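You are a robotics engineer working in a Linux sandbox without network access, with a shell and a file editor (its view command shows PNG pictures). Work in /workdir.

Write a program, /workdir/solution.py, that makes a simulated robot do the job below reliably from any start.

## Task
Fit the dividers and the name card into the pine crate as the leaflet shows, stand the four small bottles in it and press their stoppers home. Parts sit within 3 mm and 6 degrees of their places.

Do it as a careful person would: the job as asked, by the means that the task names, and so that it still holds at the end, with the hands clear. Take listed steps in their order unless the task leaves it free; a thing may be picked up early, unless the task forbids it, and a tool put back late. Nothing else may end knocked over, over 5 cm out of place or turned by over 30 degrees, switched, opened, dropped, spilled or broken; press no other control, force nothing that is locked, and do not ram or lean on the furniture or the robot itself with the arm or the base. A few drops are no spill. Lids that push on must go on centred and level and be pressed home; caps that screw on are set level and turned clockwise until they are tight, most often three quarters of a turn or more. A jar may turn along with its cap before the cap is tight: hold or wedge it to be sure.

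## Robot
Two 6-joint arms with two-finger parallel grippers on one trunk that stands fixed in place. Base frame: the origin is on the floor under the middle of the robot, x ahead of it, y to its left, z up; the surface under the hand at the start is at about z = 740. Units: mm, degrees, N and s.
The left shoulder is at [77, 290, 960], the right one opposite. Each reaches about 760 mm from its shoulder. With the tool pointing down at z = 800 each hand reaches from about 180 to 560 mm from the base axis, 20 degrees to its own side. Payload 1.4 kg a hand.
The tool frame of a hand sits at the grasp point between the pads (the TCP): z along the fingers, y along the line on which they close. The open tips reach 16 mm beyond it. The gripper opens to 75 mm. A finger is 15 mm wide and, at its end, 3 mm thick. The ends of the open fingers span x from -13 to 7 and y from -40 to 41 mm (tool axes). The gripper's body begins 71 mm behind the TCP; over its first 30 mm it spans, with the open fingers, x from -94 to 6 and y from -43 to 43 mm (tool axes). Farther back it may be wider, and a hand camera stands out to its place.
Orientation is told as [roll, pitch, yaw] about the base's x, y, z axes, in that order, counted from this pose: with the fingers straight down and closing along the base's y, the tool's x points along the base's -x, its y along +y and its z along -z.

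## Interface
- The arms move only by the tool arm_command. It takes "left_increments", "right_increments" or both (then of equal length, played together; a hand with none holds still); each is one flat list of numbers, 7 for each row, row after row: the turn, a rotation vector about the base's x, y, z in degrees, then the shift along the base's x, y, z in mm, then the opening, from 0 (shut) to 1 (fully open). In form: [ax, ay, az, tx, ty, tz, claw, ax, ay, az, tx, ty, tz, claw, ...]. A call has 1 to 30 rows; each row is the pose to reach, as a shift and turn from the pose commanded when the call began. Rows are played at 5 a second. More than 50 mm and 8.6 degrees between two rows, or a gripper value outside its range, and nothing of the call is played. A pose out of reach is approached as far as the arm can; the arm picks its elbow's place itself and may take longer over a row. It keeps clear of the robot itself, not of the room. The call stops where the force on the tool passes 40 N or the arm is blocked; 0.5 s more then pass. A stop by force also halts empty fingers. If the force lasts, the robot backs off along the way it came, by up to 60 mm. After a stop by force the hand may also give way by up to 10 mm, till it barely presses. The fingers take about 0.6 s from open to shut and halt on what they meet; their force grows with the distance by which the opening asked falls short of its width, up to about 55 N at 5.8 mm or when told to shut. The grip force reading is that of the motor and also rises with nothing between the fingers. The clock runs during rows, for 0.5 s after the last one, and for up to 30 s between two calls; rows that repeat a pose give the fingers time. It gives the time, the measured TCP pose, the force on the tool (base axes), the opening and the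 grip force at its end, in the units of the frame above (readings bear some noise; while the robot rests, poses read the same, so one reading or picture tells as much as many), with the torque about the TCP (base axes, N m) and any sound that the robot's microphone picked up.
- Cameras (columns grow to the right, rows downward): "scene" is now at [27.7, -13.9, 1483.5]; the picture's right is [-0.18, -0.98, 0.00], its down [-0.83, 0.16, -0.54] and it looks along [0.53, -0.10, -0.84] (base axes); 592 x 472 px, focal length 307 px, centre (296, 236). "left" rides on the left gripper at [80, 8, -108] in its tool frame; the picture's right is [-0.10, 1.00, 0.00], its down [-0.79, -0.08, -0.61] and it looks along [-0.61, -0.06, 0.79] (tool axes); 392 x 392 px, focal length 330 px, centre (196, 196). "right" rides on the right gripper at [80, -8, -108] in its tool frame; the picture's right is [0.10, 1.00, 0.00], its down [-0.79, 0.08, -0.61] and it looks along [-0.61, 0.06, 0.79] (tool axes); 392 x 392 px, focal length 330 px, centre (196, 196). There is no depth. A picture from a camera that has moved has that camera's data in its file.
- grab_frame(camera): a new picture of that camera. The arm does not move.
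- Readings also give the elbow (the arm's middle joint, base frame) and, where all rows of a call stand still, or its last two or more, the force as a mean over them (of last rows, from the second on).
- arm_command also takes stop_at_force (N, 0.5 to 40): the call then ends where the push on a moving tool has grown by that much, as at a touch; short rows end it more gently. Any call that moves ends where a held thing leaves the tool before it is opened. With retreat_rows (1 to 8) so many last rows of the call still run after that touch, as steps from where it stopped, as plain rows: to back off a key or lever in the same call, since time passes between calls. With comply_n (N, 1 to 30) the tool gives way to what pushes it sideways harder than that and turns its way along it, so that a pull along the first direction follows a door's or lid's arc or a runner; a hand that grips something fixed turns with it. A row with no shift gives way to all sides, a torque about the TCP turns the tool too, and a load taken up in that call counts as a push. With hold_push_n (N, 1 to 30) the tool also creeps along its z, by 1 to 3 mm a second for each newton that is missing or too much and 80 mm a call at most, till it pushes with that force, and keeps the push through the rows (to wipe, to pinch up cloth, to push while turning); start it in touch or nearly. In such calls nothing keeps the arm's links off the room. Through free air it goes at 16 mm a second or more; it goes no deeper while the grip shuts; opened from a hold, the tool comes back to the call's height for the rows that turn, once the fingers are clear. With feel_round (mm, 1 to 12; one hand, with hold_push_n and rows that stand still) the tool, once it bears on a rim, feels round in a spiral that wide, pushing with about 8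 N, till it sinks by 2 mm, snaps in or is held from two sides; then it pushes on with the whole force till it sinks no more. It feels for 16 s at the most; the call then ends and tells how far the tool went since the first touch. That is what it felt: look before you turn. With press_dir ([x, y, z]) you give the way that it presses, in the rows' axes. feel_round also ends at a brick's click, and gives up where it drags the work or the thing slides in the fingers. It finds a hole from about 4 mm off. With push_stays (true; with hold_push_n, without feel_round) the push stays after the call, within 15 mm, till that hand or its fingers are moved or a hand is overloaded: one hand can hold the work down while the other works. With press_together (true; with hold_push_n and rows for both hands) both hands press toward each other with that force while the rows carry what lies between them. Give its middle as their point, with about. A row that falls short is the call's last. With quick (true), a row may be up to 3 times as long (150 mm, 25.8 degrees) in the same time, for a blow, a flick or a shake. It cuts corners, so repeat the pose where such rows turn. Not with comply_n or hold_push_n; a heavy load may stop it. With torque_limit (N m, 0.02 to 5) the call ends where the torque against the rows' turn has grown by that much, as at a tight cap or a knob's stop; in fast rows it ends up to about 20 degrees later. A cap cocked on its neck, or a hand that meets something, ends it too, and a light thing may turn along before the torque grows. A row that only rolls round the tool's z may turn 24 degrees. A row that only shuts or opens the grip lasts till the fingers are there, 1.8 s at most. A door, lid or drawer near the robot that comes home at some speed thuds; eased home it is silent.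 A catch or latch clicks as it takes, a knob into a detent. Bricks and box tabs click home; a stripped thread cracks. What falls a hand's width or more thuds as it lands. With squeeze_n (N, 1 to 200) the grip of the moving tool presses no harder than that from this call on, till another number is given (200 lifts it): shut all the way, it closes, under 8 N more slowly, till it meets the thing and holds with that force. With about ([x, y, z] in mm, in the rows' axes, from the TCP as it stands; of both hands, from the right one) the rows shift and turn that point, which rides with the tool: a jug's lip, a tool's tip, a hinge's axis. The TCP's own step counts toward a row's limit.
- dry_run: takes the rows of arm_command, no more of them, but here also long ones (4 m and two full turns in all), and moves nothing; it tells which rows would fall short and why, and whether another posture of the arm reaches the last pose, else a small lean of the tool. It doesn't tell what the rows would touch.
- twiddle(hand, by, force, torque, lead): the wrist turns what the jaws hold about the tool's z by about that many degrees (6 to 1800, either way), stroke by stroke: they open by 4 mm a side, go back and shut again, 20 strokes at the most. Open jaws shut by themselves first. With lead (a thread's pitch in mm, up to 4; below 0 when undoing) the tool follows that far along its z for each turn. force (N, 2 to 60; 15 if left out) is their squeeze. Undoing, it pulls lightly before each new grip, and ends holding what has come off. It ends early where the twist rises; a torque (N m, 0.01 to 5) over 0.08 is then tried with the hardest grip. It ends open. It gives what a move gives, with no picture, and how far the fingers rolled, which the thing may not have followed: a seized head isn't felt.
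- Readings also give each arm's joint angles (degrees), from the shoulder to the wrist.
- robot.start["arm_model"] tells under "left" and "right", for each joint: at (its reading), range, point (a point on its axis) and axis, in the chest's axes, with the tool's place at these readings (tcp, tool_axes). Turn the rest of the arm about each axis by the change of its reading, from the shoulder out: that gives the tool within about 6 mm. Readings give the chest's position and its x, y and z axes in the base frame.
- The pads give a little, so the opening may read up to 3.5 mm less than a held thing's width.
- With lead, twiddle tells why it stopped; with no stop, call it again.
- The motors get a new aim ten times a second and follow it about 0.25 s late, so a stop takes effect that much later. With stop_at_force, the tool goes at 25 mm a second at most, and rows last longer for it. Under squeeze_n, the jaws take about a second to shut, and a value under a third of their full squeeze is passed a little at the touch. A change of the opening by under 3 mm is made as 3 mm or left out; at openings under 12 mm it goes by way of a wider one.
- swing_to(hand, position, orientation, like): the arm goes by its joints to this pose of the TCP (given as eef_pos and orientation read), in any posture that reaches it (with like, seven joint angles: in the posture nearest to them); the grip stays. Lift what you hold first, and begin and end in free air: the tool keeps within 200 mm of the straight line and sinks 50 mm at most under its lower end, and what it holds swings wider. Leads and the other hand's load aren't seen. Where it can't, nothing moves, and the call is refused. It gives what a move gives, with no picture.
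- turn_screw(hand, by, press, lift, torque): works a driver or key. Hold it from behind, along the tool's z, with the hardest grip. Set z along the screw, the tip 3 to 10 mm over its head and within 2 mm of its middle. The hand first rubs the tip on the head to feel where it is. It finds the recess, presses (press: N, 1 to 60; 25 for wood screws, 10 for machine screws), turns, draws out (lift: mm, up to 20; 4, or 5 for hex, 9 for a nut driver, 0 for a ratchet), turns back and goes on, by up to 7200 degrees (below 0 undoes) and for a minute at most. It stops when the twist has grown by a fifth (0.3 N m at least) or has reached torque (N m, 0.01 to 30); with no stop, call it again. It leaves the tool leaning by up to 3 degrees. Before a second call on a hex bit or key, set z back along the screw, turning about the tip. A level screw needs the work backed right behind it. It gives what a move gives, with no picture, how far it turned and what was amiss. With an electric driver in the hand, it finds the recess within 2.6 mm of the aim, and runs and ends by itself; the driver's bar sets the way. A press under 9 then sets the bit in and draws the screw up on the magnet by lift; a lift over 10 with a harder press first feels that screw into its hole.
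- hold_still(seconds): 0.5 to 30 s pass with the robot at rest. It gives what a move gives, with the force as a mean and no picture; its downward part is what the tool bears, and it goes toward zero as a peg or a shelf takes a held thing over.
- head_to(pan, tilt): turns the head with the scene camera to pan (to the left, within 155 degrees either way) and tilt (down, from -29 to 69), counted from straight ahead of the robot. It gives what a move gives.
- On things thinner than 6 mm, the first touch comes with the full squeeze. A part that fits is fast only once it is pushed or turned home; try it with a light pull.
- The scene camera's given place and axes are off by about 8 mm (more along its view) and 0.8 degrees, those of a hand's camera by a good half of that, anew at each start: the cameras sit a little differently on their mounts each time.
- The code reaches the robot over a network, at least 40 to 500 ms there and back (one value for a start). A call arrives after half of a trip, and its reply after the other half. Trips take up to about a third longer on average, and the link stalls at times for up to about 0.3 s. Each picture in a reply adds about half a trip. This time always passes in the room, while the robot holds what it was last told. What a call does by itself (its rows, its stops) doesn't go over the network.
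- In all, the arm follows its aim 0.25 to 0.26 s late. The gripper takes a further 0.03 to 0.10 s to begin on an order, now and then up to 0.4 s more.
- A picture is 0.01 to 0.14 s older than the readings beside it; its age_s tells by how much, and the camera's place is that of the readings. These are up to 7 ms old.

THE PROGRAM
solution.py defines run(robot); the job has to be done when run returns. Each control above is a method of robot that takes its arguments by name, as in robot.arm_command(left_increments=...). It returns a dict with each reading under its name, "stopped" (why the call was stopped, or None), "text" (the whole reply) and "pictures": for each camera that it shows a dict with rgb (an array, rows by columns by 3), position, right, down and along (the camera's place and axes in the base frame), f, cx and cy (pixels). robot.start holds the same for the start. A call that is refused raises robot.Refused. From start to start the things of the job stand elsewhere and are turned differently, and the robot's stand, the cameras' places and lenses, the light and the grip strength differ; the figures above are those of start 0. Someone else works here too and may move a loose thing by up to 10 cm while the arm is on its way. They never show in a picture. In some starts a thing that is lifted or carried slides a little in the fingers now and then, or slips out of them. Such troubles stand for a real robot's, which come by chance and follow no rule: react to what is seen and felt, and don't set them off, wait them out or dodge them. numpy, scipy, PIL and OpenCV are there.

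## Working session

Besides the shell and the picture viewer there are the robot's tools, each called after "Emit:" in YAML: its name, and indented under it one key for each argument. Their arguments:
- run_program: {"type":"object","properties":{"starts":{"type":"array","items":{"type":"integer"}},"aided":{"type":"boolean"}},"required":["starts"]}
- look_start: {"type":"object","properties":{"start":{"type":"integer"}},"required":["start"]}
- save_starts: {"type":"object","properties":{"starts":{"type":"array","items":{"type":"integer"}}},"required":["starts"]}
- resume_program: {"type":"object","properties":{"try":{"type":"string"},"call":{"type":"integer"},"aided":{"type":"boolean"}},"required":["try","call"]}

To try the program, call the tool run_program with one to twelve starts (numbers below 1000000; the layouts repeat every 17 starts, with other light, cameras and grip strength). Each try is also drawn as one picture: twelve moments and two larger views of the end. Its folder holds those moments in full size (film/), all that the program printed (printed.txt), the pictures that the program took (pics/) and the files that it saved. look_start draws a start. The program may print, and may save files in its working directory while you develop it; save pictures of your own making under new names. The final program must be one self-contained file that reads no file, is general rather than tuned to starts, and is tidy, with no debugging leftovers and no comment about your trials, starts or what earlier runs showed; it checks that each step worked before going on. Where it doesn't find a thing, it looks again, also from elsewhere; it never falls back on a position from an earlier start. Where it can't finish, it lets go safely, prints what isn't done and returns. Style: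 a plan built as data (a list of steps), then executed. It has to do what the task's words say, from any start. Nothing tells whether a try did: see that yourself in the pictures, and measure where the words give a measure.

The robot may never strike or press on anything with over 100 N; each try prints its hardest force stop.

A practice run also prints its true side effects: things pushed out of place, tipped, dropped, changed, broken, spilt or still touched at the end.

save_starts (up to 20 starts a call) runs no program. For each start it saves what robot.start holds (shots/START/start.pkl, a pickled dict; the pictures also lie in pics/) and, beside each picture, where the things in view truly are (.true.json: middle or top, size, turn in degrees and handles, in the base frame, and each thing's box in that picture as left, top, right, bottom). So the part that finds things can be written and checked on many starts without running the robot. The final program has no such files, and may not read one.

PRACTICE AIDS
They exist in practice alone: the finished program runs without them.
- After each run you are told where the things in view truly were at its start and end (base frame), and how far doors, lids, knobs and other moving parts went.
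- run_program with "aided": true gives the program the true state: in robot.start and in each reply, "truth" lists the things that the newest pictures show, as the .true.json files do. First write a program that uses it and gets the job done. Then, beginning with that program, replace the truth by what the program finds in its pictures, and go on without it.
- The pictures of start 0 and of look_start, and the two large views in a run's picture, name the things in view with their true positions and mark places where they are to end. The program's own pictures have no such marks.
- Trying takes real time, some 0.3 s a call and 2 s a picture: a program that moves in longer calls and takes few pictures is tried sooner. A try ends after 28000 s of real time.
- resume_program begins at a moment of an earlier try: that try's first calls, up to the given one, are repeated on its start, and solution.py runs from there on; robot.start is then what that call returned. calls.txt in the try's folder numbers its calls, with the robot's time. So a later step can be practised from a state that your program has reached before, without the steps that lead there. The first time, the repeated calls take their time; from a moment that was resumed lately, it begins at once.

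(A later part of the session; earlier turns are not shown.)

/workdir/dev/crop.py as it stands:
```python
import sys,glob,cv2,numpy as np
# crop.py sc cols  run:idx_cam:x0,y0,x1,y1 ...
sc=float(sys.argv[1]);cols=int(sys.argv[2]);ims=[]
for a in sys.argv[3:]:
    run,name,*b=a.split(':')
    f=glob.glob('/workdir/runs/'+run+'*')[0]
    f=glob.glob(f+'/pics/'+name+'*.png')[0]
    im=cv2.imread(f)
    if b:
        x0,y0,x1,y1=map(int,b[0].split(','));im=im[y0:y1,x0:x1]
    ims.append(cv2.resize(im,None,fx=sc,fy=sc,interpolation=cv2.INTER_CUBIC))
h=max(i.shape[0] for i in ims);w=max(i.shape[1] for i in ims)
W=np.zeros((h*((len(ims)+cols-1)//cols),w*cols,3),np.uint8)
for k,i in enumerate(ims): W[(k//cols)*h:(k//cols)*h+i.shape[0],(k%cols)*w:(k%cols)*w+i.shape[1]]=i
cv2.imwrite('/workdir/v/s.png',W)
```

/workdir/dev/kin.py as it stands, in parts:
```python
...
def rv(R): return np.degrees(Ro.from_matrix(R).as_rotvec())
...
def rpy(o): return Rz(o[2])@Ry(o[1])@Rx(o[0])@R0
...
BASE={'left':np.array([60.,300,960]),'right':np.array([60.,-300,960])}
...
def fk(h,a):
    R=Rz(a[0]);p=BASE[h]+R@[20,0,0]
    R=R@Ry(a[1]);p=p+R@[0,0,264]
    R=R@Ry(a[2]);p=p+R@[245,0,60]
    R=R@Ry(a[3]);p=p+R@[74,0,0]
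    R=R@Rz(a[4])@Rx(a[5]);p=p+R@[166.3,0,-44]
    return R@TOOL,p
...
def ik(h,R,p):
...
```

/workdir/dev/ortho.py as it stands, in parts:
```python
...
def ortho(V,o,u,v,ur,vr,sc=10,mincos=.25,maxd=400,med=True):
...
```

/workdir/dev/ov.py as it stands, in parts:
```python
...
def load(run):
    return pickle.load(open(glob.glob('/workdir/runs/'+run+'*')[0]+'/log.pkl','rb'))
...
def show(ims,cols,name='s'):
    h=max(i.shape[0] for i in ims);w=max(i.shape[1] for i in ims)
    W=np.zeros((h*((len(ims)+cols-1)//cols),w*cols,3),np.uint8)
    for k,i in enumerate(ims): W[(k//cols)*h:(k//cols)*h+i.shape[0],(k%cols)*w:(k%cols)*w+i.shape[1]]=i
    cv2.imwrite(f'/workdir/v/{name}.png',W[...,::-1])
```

View /workdir/v/s.png

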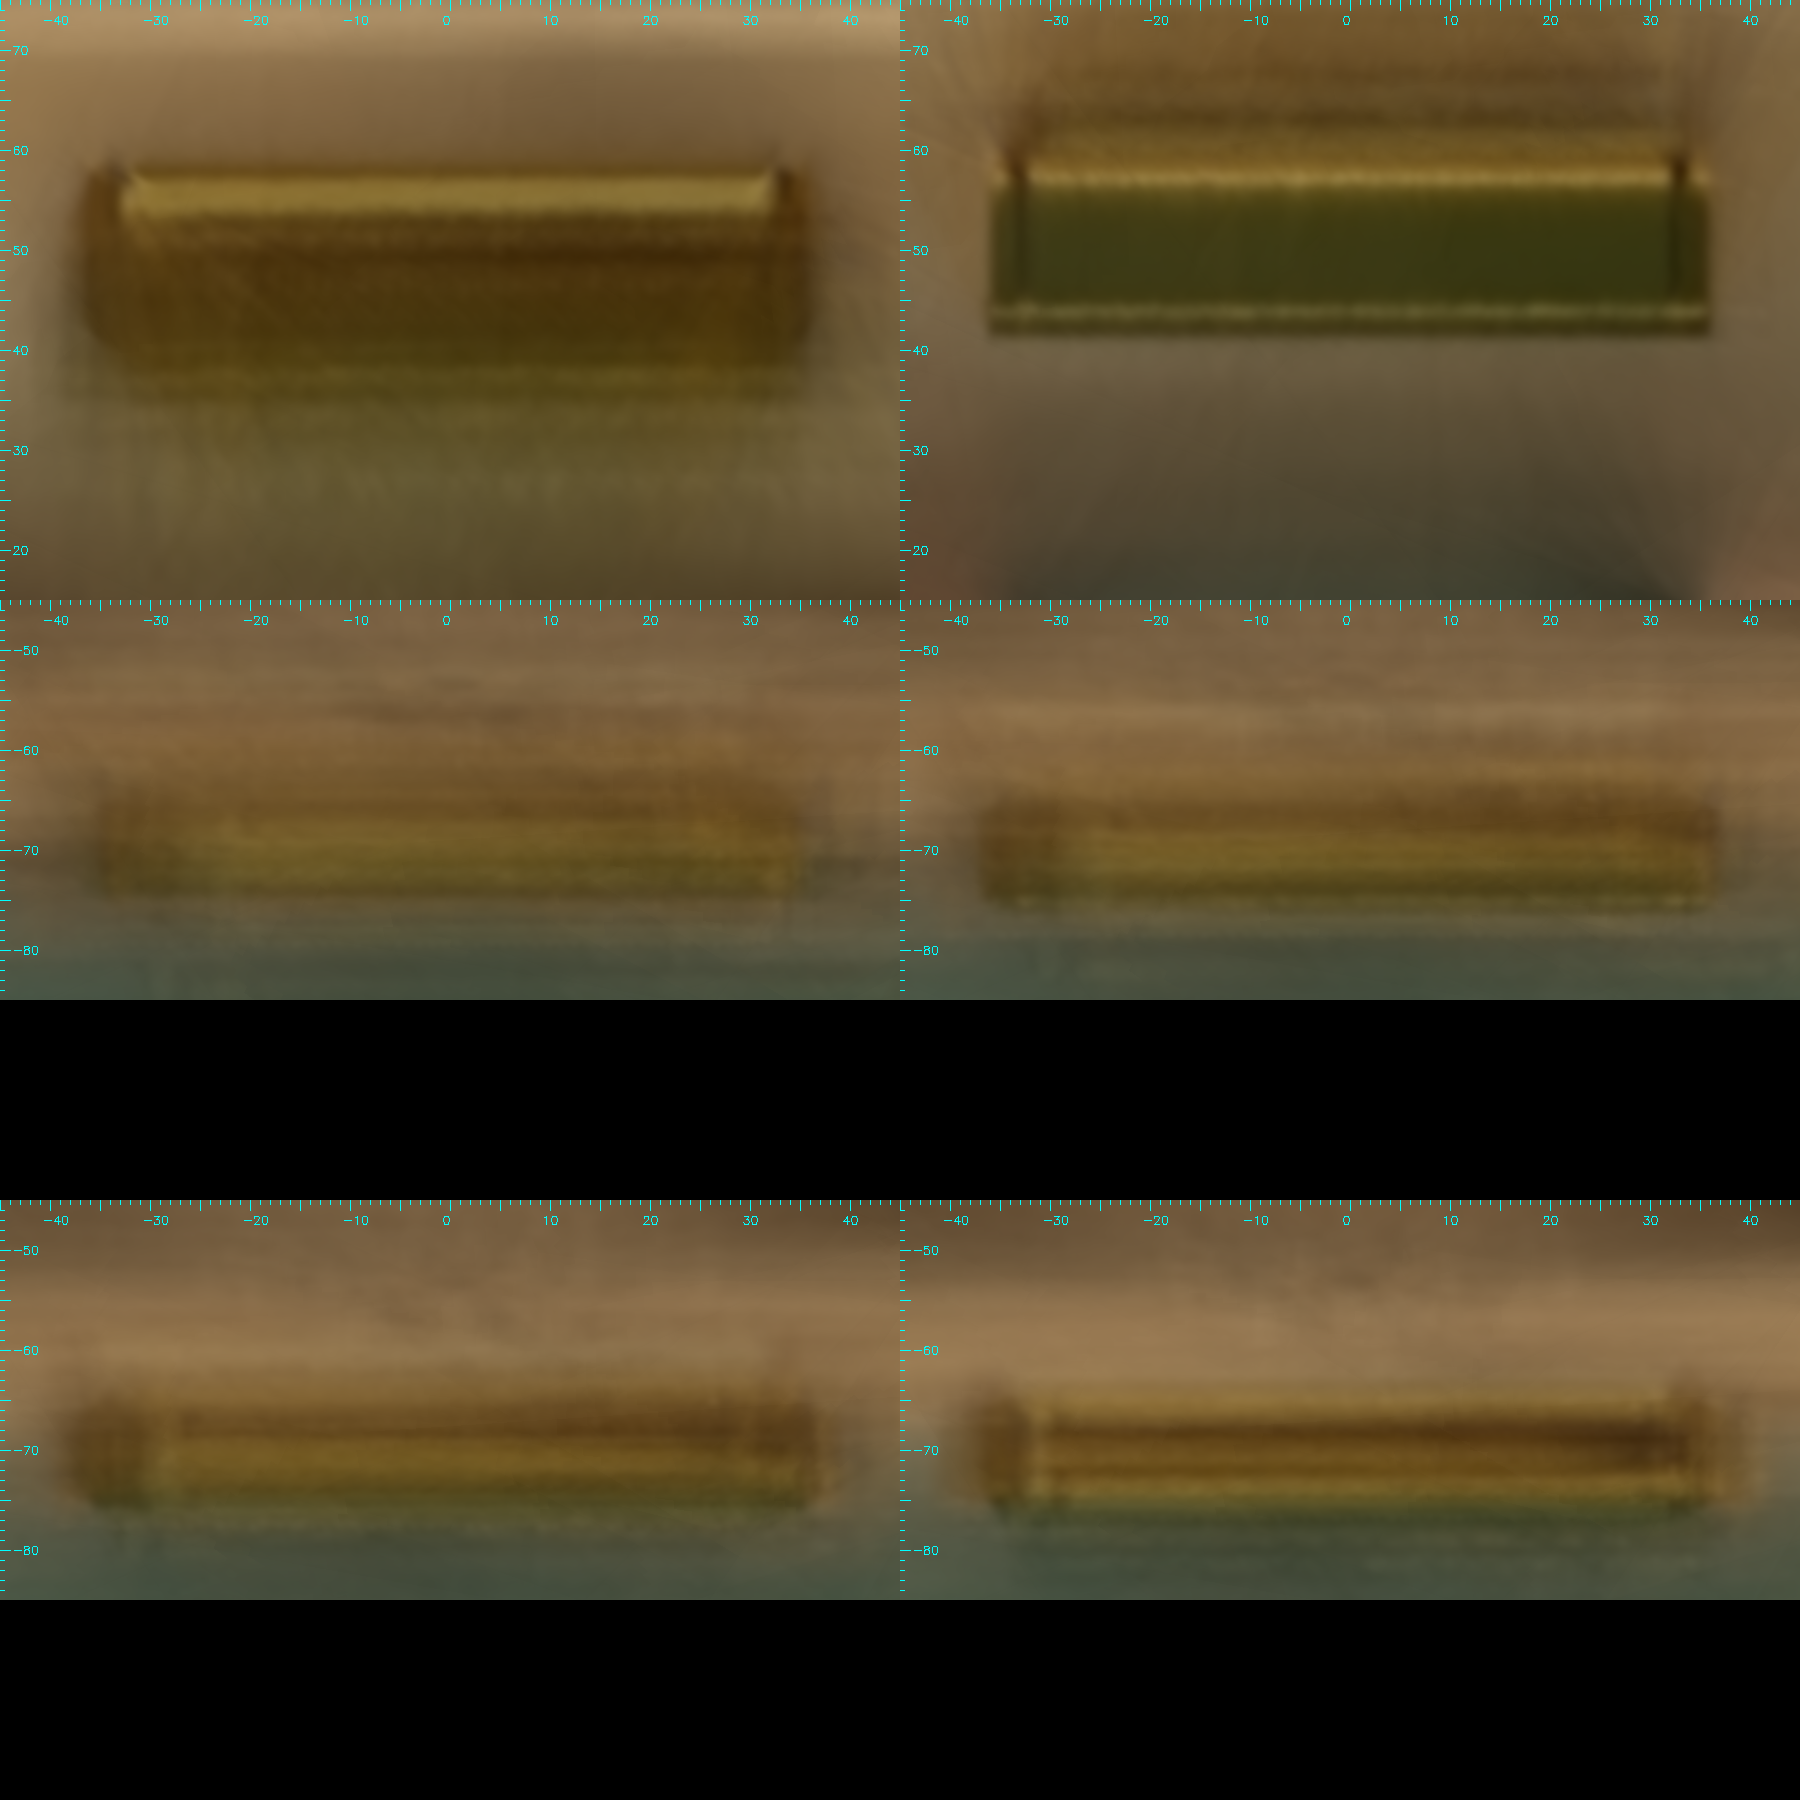

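```bash
cd /workdir/dev; cat > t1.py <<'E'
from ortho import *
import warnings;warnings.simplefilter('ignore')
ims=[ortho(V,[0,0,z],[0,-1,0],[1,0,0],(-45,45),(-85,-45),mincos=.8) for z in (55,57.5,66,69)]
ims+=[ortho(V,[54.5,0,0],[0,-1,0],[0,0,1],(-15,15),(0,75),mincos=.3),ortho(V,[57.5,0,0],[0,-1,0],[0,0,1],(-45,45),(0,75),mincos=.3)]
show(ims,2)
E
python3 t1.py
```

```text
39 38 35 34 87 85 
```

View /workdir/v/s.png

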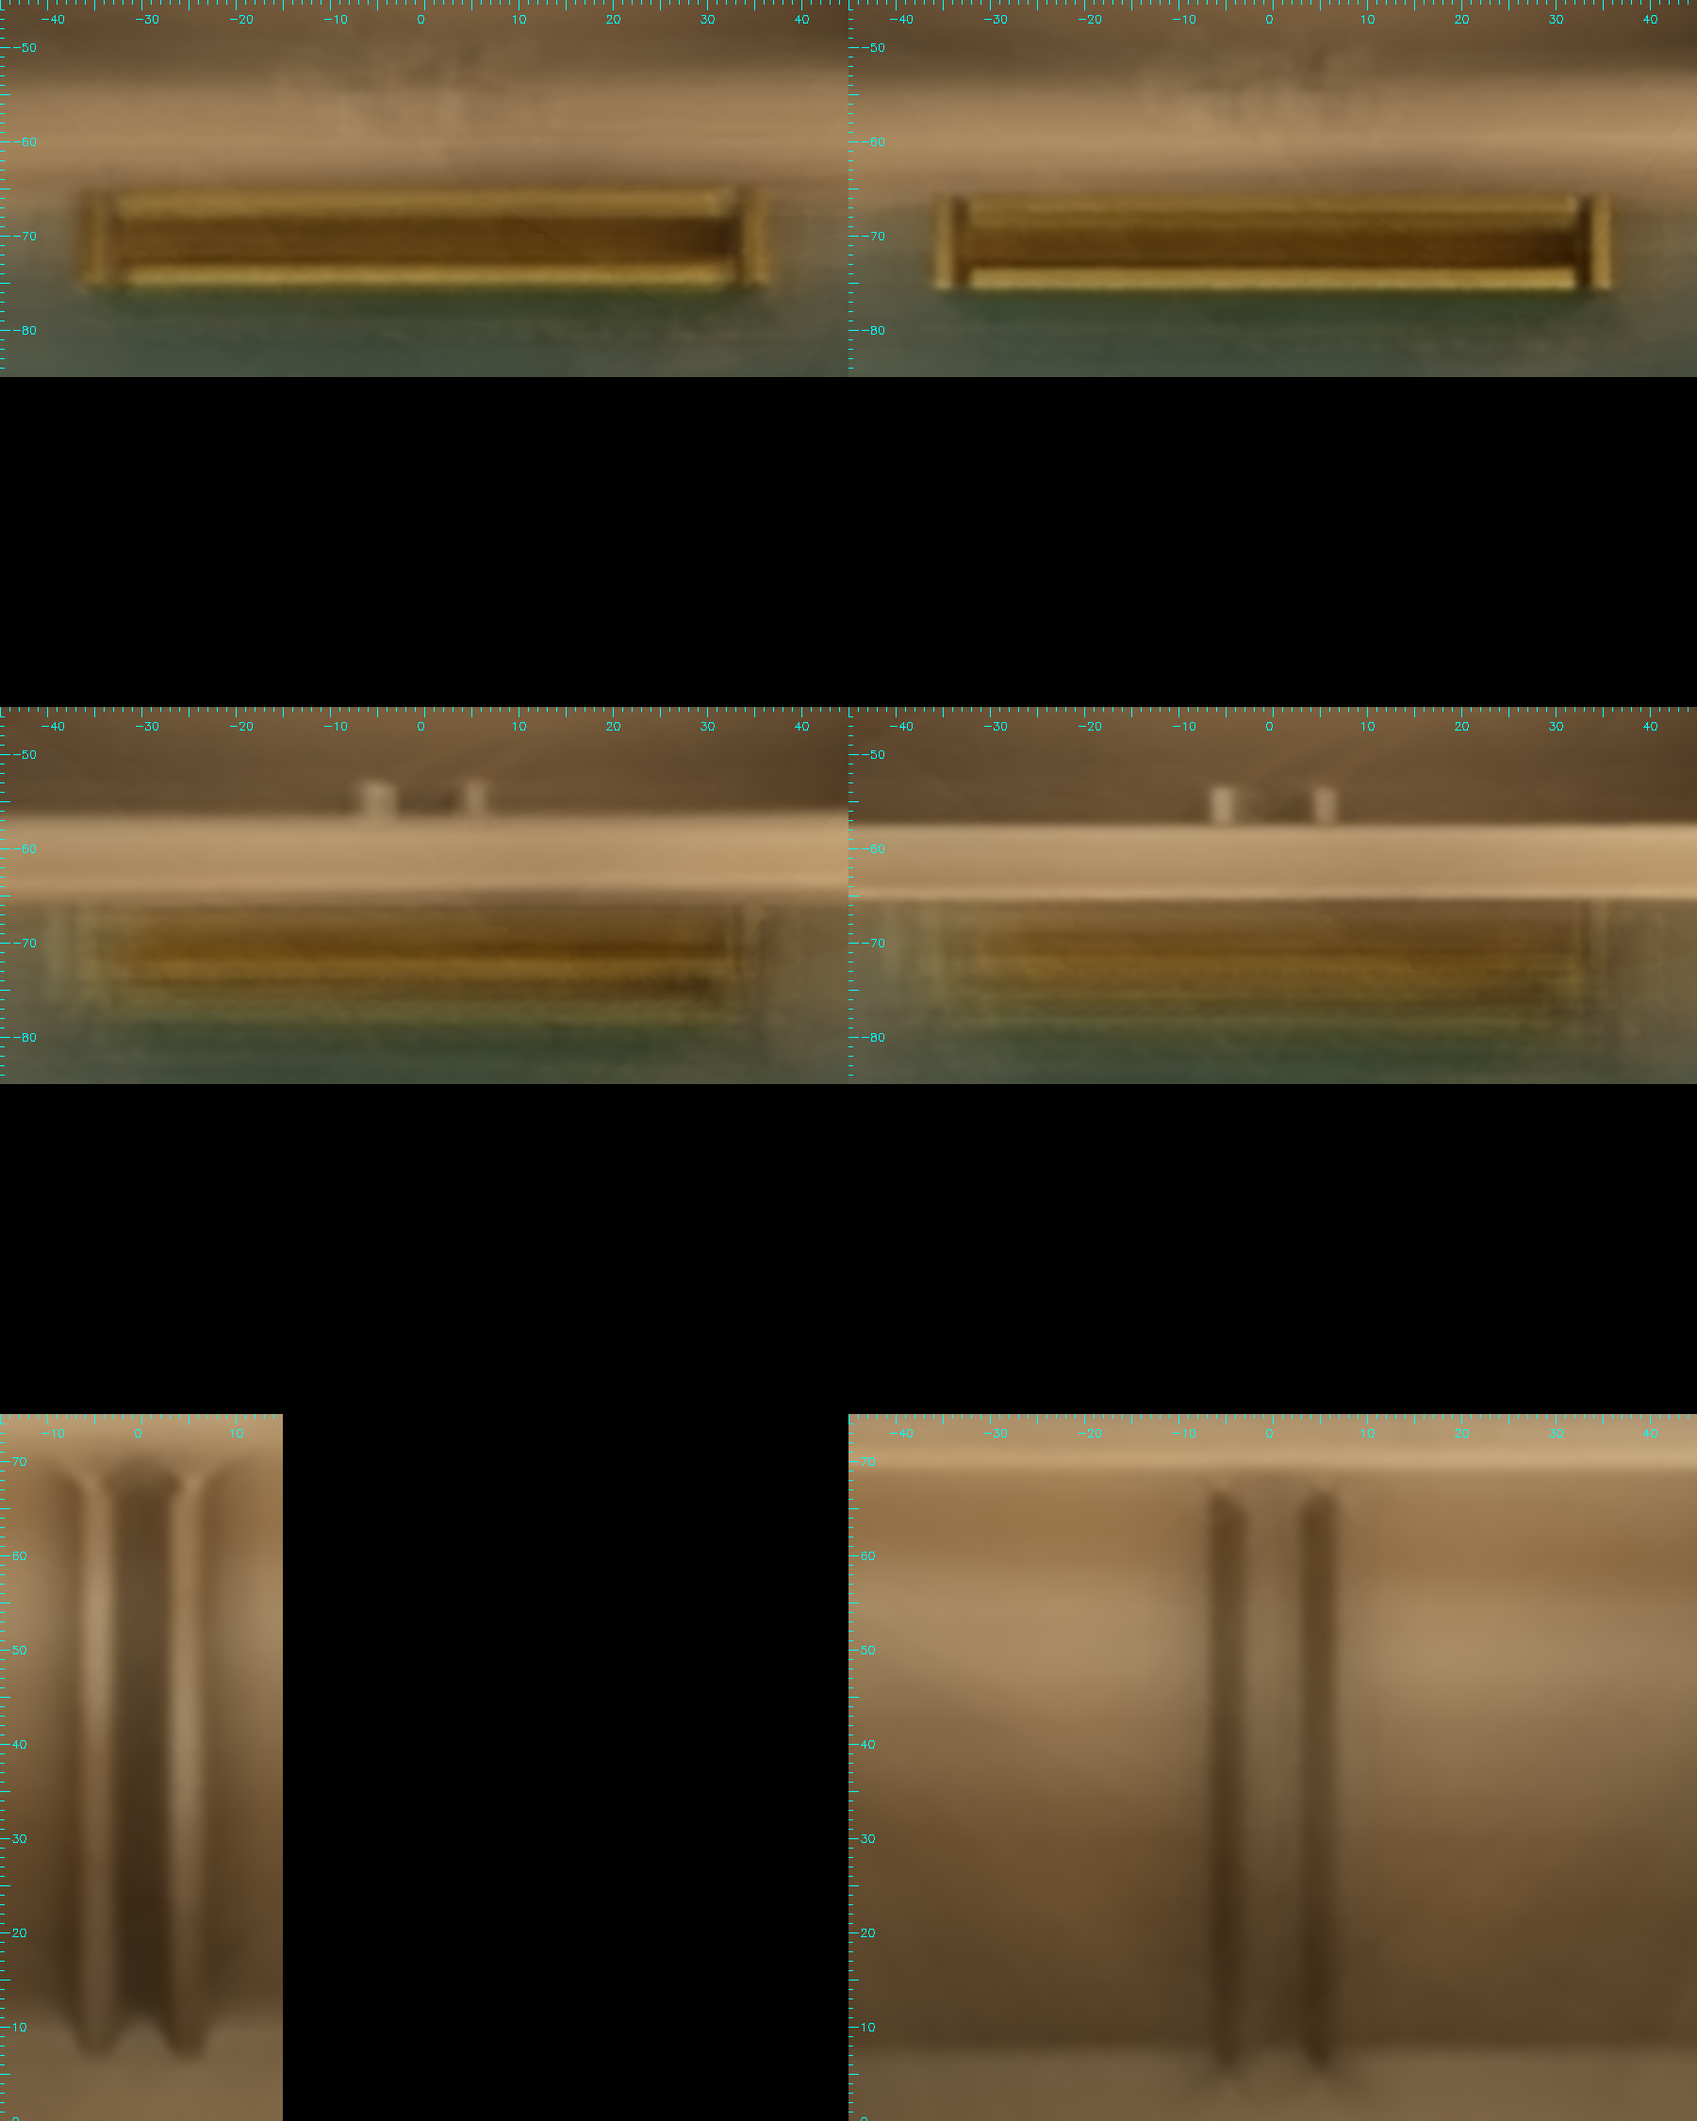

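```bash
cd /workdir; python3 dev/crop.py 2.5 2 006:063 006:065 006:068 006:070; python3 - <<'E'
import cv2,numpy as np
for cam in ('left','right'):
    ims=[cv2.imread(f'/workdir/shots/{i}/pics/000_{cam}.png') for i in range(17)]
    ims=[cv2.resize(i[100:260,60:330],None,fx=1.2,fy=1.2) for i in ims]+[np.zeros((192,324,3),np.uint8)]
    W=np.vstack([np.hstack(ims[r*6:r*6+6]) for r in range(3)])
    if cam=='left': A=W
cv2.imwrite('/workdir/v/a.png',np.vstack([A,W]))
E
```

```text
(no output)
```

View /workdir/v/s.png

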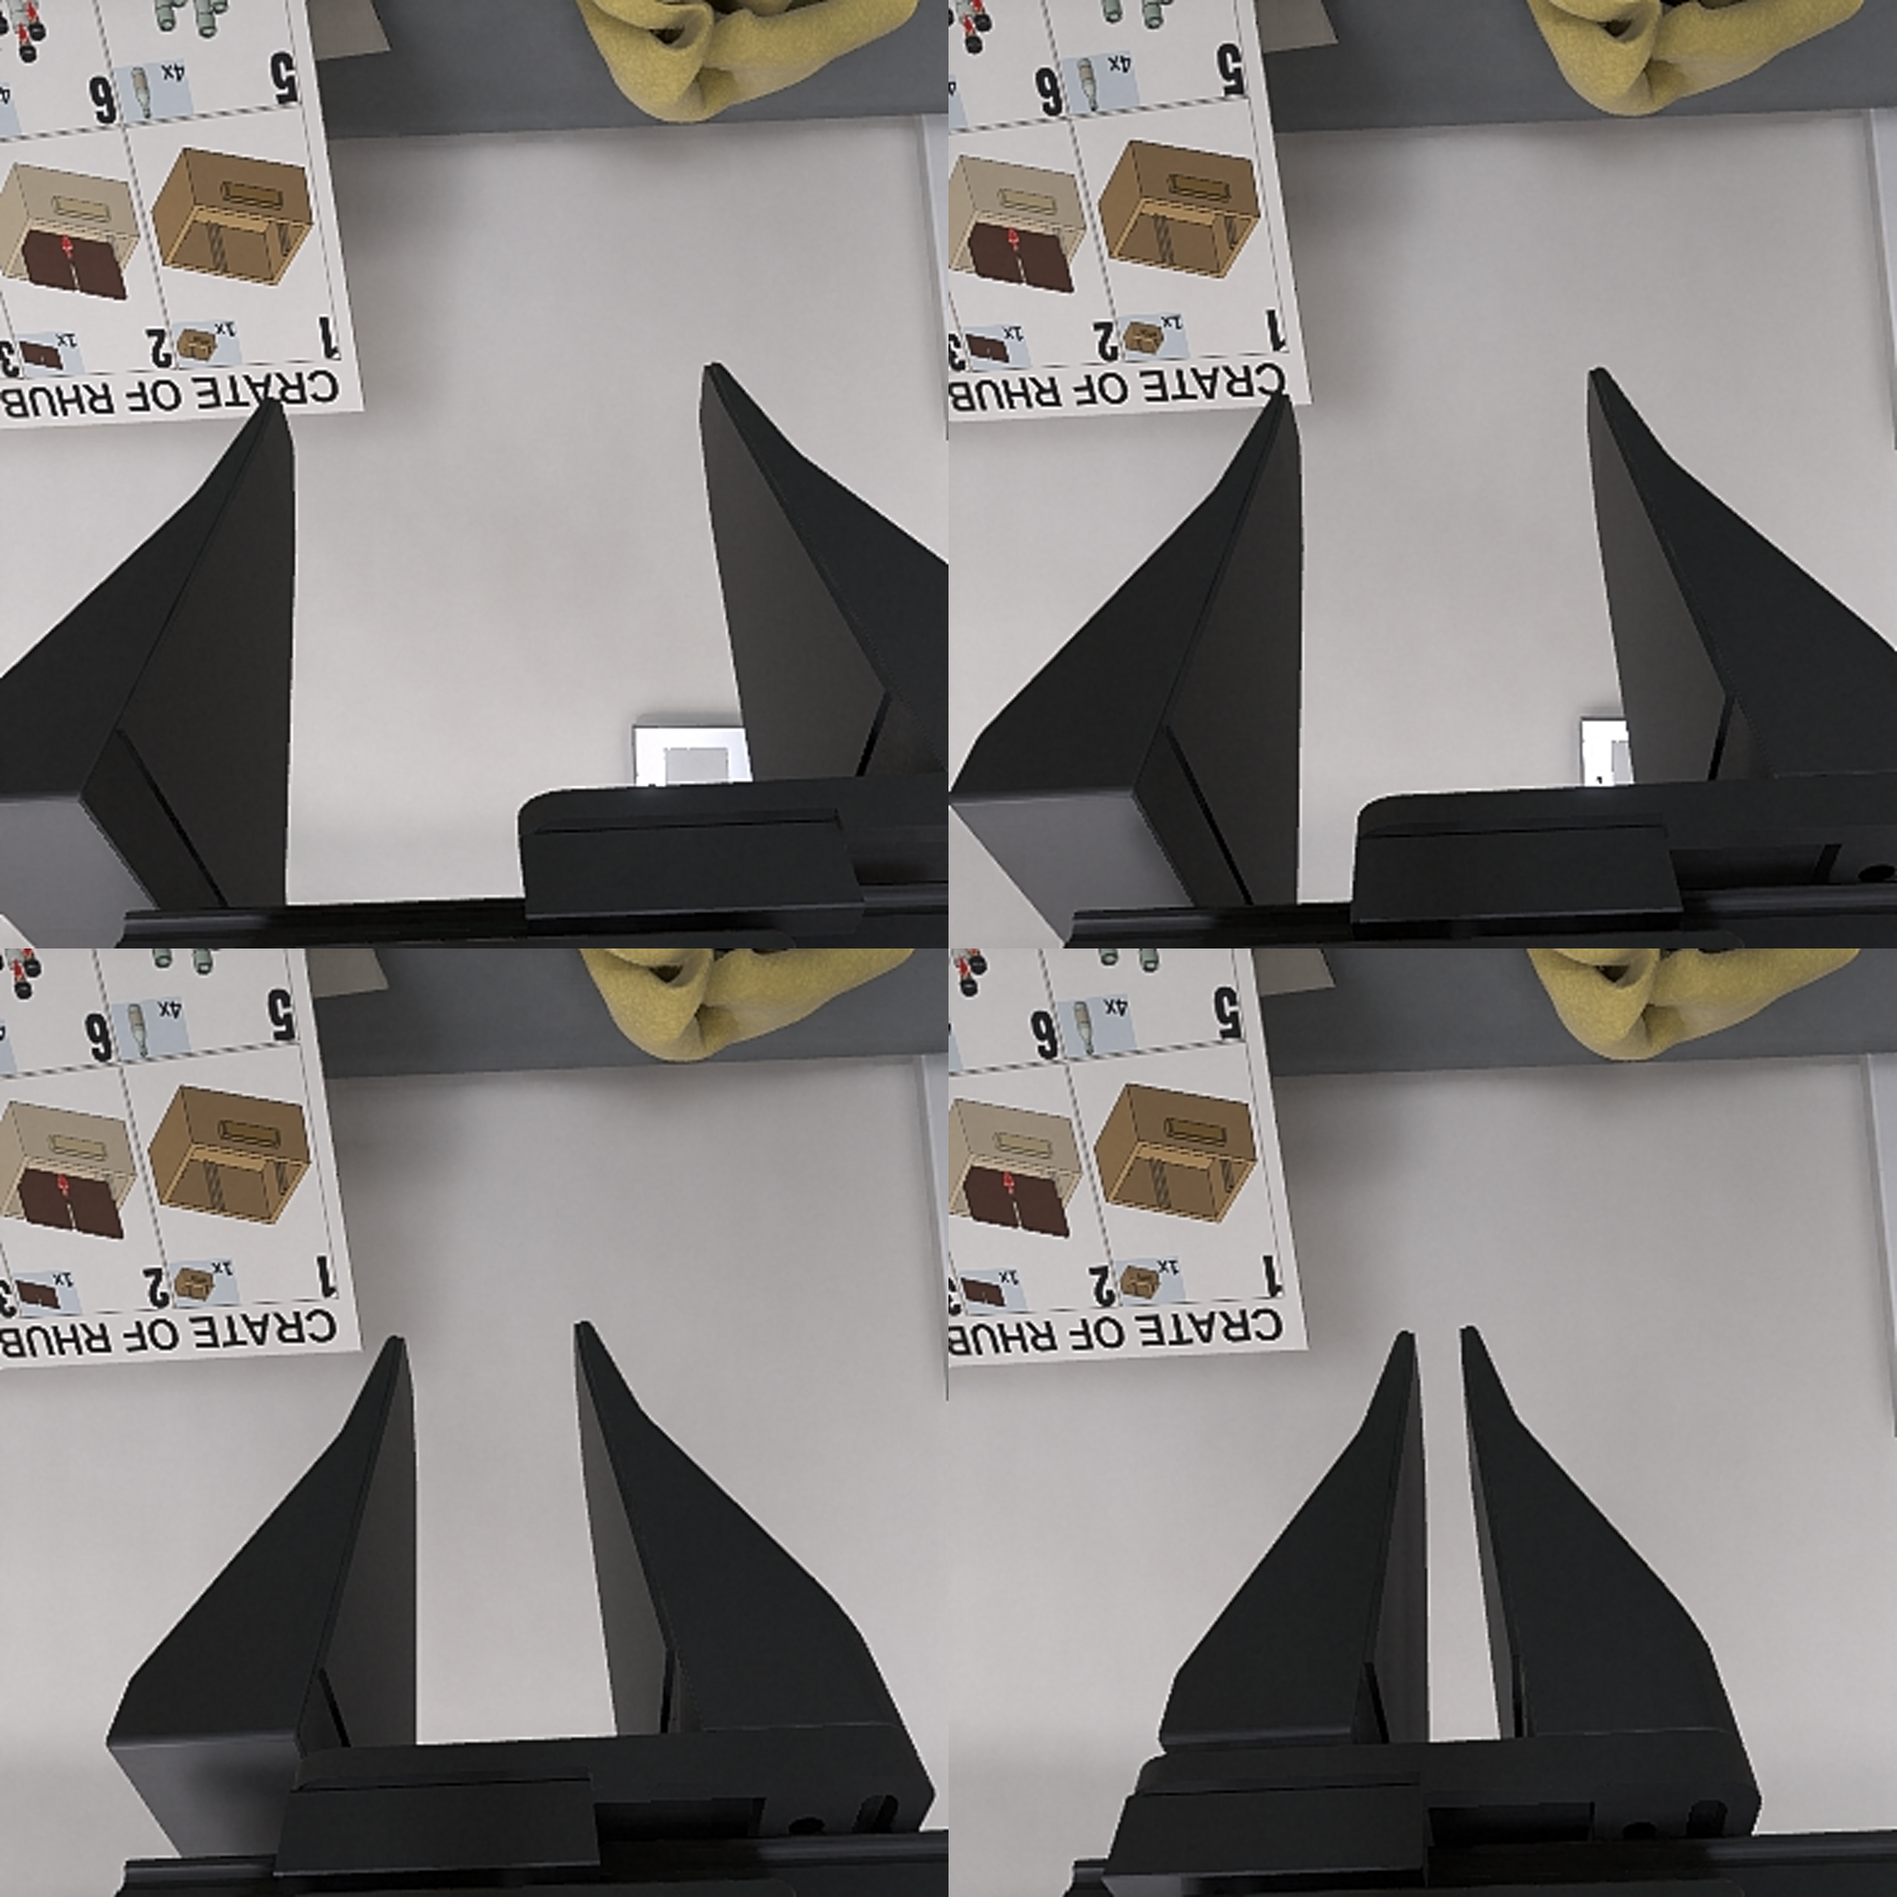

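View /workdir/v/a.png

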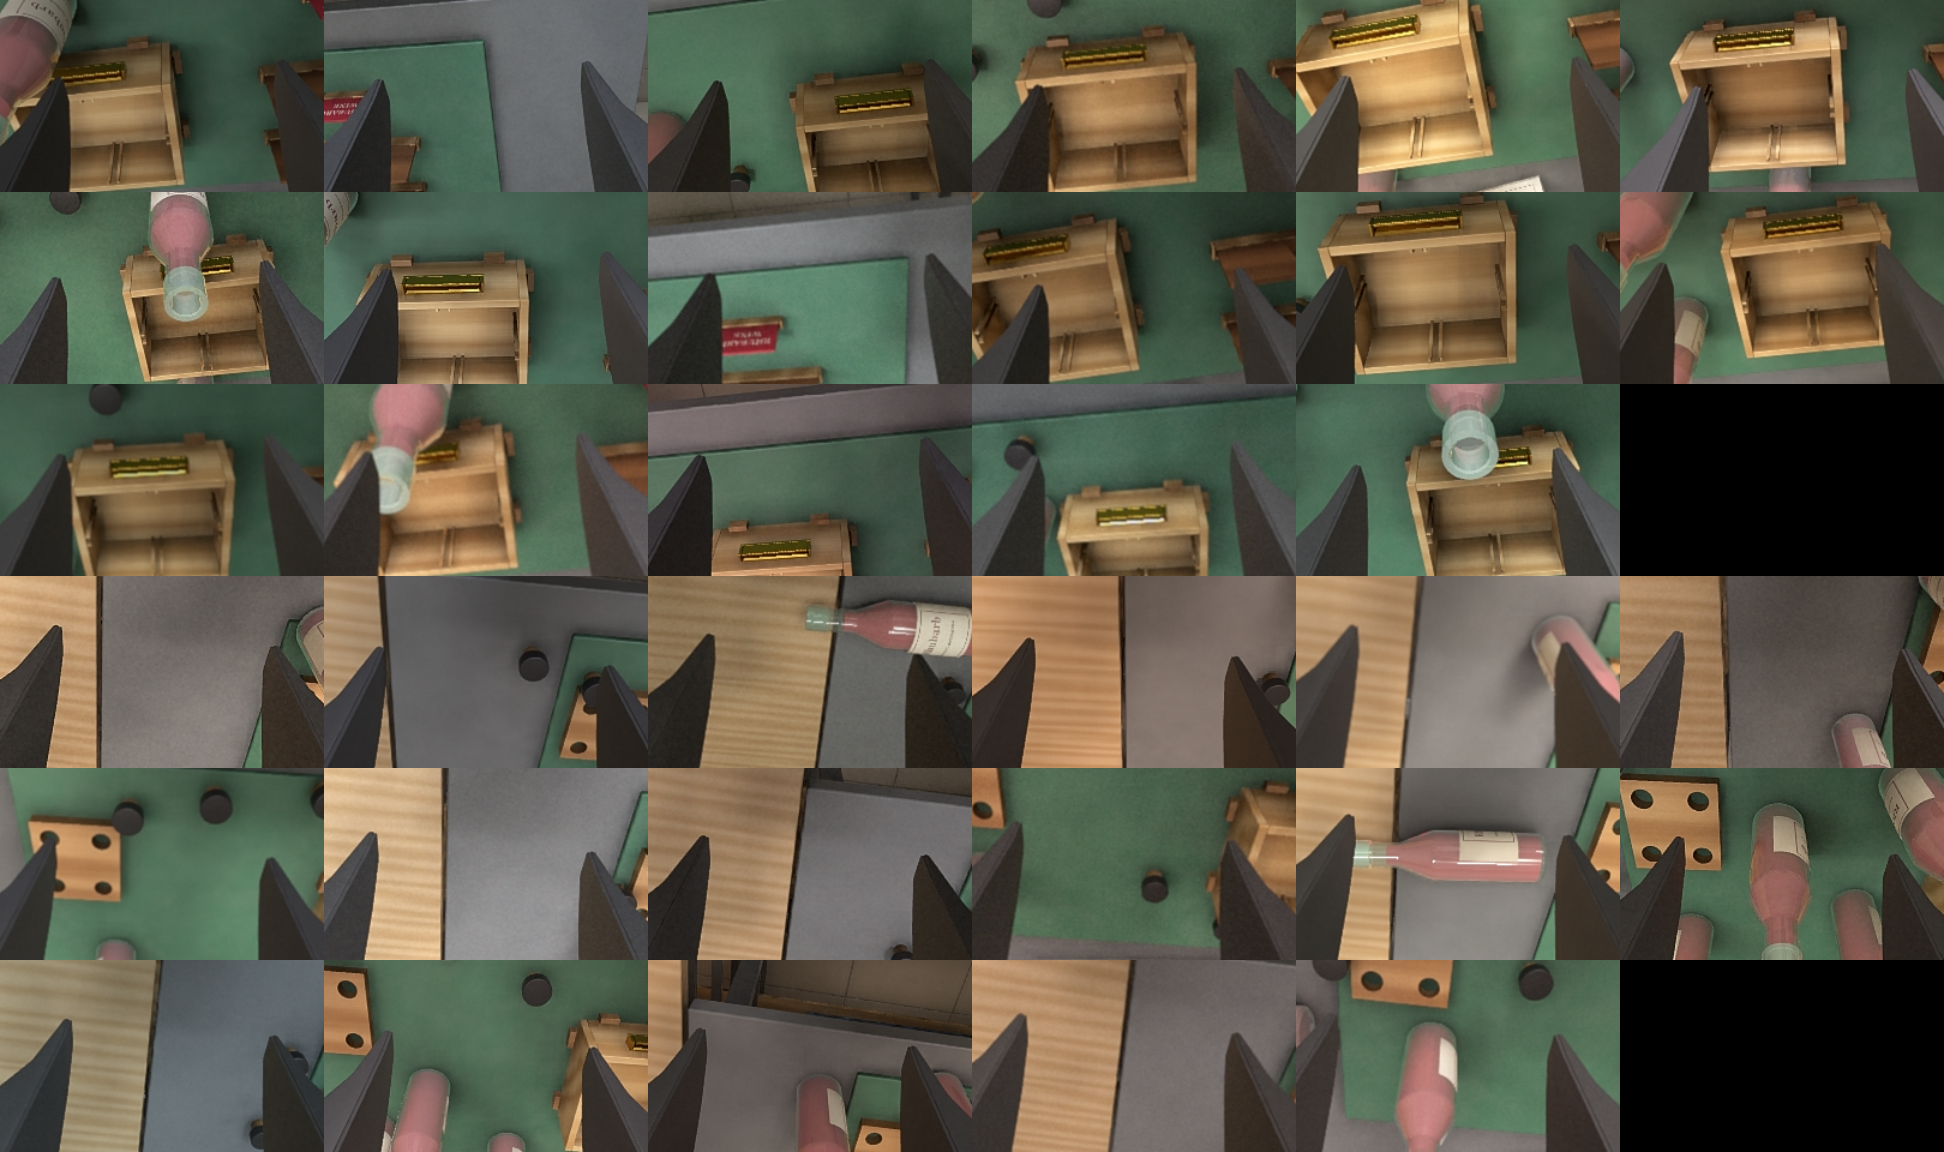

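```bash
cd /workdir/dev; cat km.py | head -30; cat > t1.py <<'E'
from ov import *
np.set_printoptions(precision=2,suppress=True,linewidth=170)
def jac(h,a):
    R,p=fk(h,a);J=[]
    for i in range(6):
        b=a.copy();b[i]+=.01;R2,p2=fk(h,b)
        J.append(np.r_[(p2-p)/1000,np.radians(rv(R2@R.T))]/np.radians(.01))
    return np.array(J).T
for run in ('005_start7','005_start0','005_start9','005_start12','006_start7'):
    log=load(run)
    for h in BASE:
        L=[];T=[];A=[]
        for n,k,o in log[1:]:
            if n!='arm_command' or h+'_increments' not in k: continue
            a=ik(h,rpy(o[h+'_orientation']),np.array(o[h+'_eef_pos']));c=ik(h,*k['cmd'][h])
            if a is None or c is None: continue
            L.append(c-a);T.append(jac(h,a).T@np.r_[o[h+'_wrist_force'],o[h+'_wrist_torque']]);A.append(a)
        L=np.radians(L);T=np.array(T)
        print(run,h,len(L),'K',np.array([np.polyfit(L[:,j],T[:,j],1)[0] for j in range(6)]),'corr',np.array([np.corrcoef(L[:,j],T[:,j])[0,1] for j in range(6)]),'mean',np.degrees(L.mean(0)),'sd',np.degrees(L.std(0)),'tau',T.std(0))
E
python3 t1.py; python3 - <<'E'
import pickle
log=pickle.load(open('/workdir/runs/006_start7/log.pkl','rb'))
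print(log[5][2]['text']); print(log[0][2].keys())
E
```

```text
from fit0 import *
from scipy.optimize import least_squares
np.set_printoptions(precision=2,suppress=True,linewidth=190)
g,D=pickle.load(open('cal.pkl','rb'))
def mount(P):
    h=P['cam'];R=rpy(P['read'][h+'_orientation']);p=np.array(P['read'][h+'_eef_pos'])
    return R.T@P['R'],R.T@(P['p']-p)
def frames(h,a):
    out=[];R=np.eye(3);p=BASE[h].copy()
    for j,(pre,ax) in enumerate([([0,0,0],2),([20,0,0],1),([0,0,264],1),([245,0,60],1),([74,0,0],2),([0,0,0],0)]):
        p=p+R@pre;e=np.eye(3)[ax];out.append((p,R@e));R=R@rot(e*a[j])
    return out,R,p
def grav(h,a):
    F,R,p=frames(h,a)
    ms=[(1,(F[1][0]+F[2][0])/2,1.3),(2,(F[2][0]+F[3][0])/2,1.0),(3,F[3][0]*.3+F[4][0]*.7,.45),(4,p,.4),(5,p+R@[70,0,-8],.75)]
    return np.array([sum(np.cross(c-F[j][0],[0,0,-9.81*m])@F[j][1] for k,c,m in ms if k>=j)/1000 for j in range(6)])
if __name__=='__main__':
  for run in ('005_start7','005_start0','005_start9','005_start12'):
    for h in BASE:
        V=[P for P in D if P['run']==run and P['cam']==h and P['fit'] and P['fit']['frac']>.8]
        M=[mount(P) for P in V];Rm=Ro.from_matrix([m[0] for m in M]).mean().as_matrix();pm=np.mean([m[1] for m in M],0)
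        for P in V:
            R=P['R']@Rm.T;u,_,v=np.linalg.svd(R);R=u@v
            P['a']=ik(h,R,P['p']-R@pm);P['tau']=grav(h,P['a'])
            P['F']=np.array(P['read'][h+'_wrist_force'])
        print(run,h,len(V),'mount',rv(Rm),pm,np.std([m[1] for m in M],0))
        def err(z,P):
            R,p=fk(h,P['a']+z[:6]+z[12:18]*P['tau']+z[18:24]*np.tanh(P['tau']/.05))
            Rc=R@rot(z[6:9])@Rm;pc=p+R@(pm+z[9:12])
            Q=P['fit']['Q'];tcp=np.array(P['read'][h+'_eef_pos'])
005_start7 left 28 K [ -2.93   4.12 -51.13  36.31  -4.28  -4.22] corr [-0.04  0.06 -0.41  0.31 -0.16 -0.16] mean [-0.01  0.06 -0.12  0.07  0.08 -0.03] sd [0.21 0.42 0.44 0.35 0.26 0.24] tau [0.26 0.49 0.95 0.71 0.12 0.11]
005_start7 right 21 K [-17.92  27.23 -29.17  43.25  -5.53 -13.28] corr [-0.13  0.44 -0.36  0.49 -0.18 -0.57] mean [-0.06  0.12 -0.34  0.16  0.05  0.  ] sd [0.15 0.55 0.77 0.54 0.24 0.3 ] tau [0.35 0.6  1.09 0.84 0.12 0.12]
005_start0 left 27 K [-38.15   5.5  -23.38   4.61   1.6   -7.54] corr [-0.37  0.11 -0.2   0.03  0.07 -0.31] mean [ 0.07 -0.04 -0.02  0.06 -0.08  0.01] sd [0.18 0.52 0.46 0.29 0.26 0.32] tau [0.33 0.45 0.93 0.77 0.1  0.14]
005_start0 right 21 K [-51.9   13.08 -18.92  24.44   8.46  -6.85] corr [-0.58  0.42 -0.53  0.49  0.35 -0.39] mean [-0.01  0.24 -0.41  0.22  0.01  0.03] sd [0.19 0.67 1.02 0.62 0.27 0.28] tau [0.3  0.36 0.64 0.54 0.12 0.09]
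005_start9 left 28 K [-13.48   8.51  -4.63  27.03   0.48 -10.6 ] corr [-0.19  0.1  -0.03  0.39  0.02 -0.43] mean [ 0.01 -0.2   0.3   0.07 -0.04 -0.02] sd [0.25 0.37 0.46 0.7  0.3  0.33] tau [0.31 0.57 1.07 0.85 0.11 0.14]
005_start9 right 21 K [-41.87  16.73  15.52 -62.25   6.36  -5.72] corr [-0.4   0.27  0.18 -0.41  0.3  -0.22] mean [-0.   -0.01  0.01 -0.09  0.   -0.05] sd [0.2  0.47 0.72 0.34 0.29 0.29] tau [0.37 0.51 1.07 0.88 0.11 0.13]
005_start12 left 28 K [-32.16  18.54 -43.39  33.49   2.95  -9.18] corr [-0.37  0.41 -0.53  0.36  0.18 -0.43] mean [-0.02  0.08 -0.12  0.03 -0.    0.03] sd [0.18 0.47 0.58 0.39 0.32 0.3 ] tau [0.27 0.37 0.83 0.63 0.09 0.11]
005_start12 right 23 K [-23.63  31.92 -55.02  37.19   0.51 -11.62] corr [-0.24  0.49 -0.59  0.4   0.02 -0.62] mean [ 0.02  0.11 -0.31  0.21 -0.02 -0.  ] sd [0.19 0.48 0.64 0.51 0.32 0.39] tau [0.33 0.54 1.04 0.82 0.11 0.13]
006_start7 left 56 K [-22.07   6.34 -72.76  37.15  -4.12  -0.62] corr [-0.29  0.1  -0.38  0.23 -0.2  -0.02] mean [-0.03 -0.04 -0.14  0.03  0.07 -0.05] sd [0.17 0.32 0.24 0.21 0.24 0.19] tau [0.23 0.37 0.81 0.61 0.09 0.09]
006_start7 right 9 K [ 13.25 -18.51 -59.99 121.2    2.2   -8.74] corr [ 0.09 -0.18 -0.26  0.66  0.05 -0.32] mean [ 0.1   0.06 -0.07 -0.15  0.07 -0.05] sd [0.12 0.21 0.21 0.2  0.12 0.16] tau [0.3  0.38 0.87 0.63 0.09 0.08]
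time_s: 21.3
left_eef_pos: [477.9, 301.4, 930.7]
left_orientation: [-0.2, -20.0, -59.5]
left_wrist_force: [-4.2, 0.2, -1.1]
left_wrist_torque: [-0.03, 0.06, -0.01]
left_gripper_width: 75.1
left_gripper_force: 0.1
left_joint angles: [-2.1, 28.7, 0.0, 78.9, 62.8, 72.4, -60.1]
left_elbow: [207.0, 305.2, 1192.1]
right_eef_pos: [227.9, -538.6, 1084.9]
right_orientation: [-0.1, -19.8, -54.7]
right_wrist_force: [-0.6, 0.0, 0.0]
right_wrist_torque: [-0.02, 0.0, 0.02]
right_gripper_width: 75.1
right_gripper_force: 0.0
right_joint angles: [-54.8, 0.2, 0.0, 79.7, 80.3, 90.0, -0.1]
right_elbow: [71.9, -317.0, 1223.9]
left joints allow a turn about the tool's z of: [50.0, -180.0]
chest position: [0.0, 0.1, 960.0]
chest axes: [[1.0, 0.0, 0.0], [0.0, 1.0, 0.0], [0.0, 0.0, 1.0]]
head pan, tilt: [0.3, 57.9]
dict_keys(['stopped', 'text', 'time_s', 'left_eef_pos', 'left_orientation', 'left_wrist_force', 'left_wrist_torque', 'left_gripper_width', 'left_gripper_force', 'left_joint angles', 'left_elbow', 'right_eef_pos', 'right_orientation', 'right_wrist_force', 'right_wrist_torque', 'right_gripper_width', 'right_gripper_force', 'right_joint angles', 'right_elbow', 'chest position', 'chest axes', 'head pan, tilt', 'pictures', 'arm_model'])
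```

```bash
cd /workdir; python3 - <<'E'
import cv2,numpy as np
def c(f,b,s): 
    im=cv2.imread(f)[b[1]:b[3],b[0]:b[2]];return cv2.resize(im,None,fx=s,fy=s,interpolation=cv2.INTER_CUBIC)
ims=[c('shots/10/pics/000_right.png',(90,130,290,210),9),c('runs/004_start7/pics/041_right.png',(150,0,350,200),4.5),c('runs/004_start7/pics/043_right.png',(120,0,320,200),4.5),c('shots/16/pics/000_left.png',(120,0,320,200),4.5),c('shots/11/pics/000_right.png',(100,100,330,300),3.9)]
W=np.zeros((720+1800,1800,3),np.uint8);W[:720]=ims[0]
for k,i in enumerate(ims[1:]): W[720+k//2*900:720+k//2*900+i.shape[0],k%2*900:k%2*900+i.shape[1]]=i
cv2.imwrite('v/s.png',W)
E
```

```text
(no output)
```

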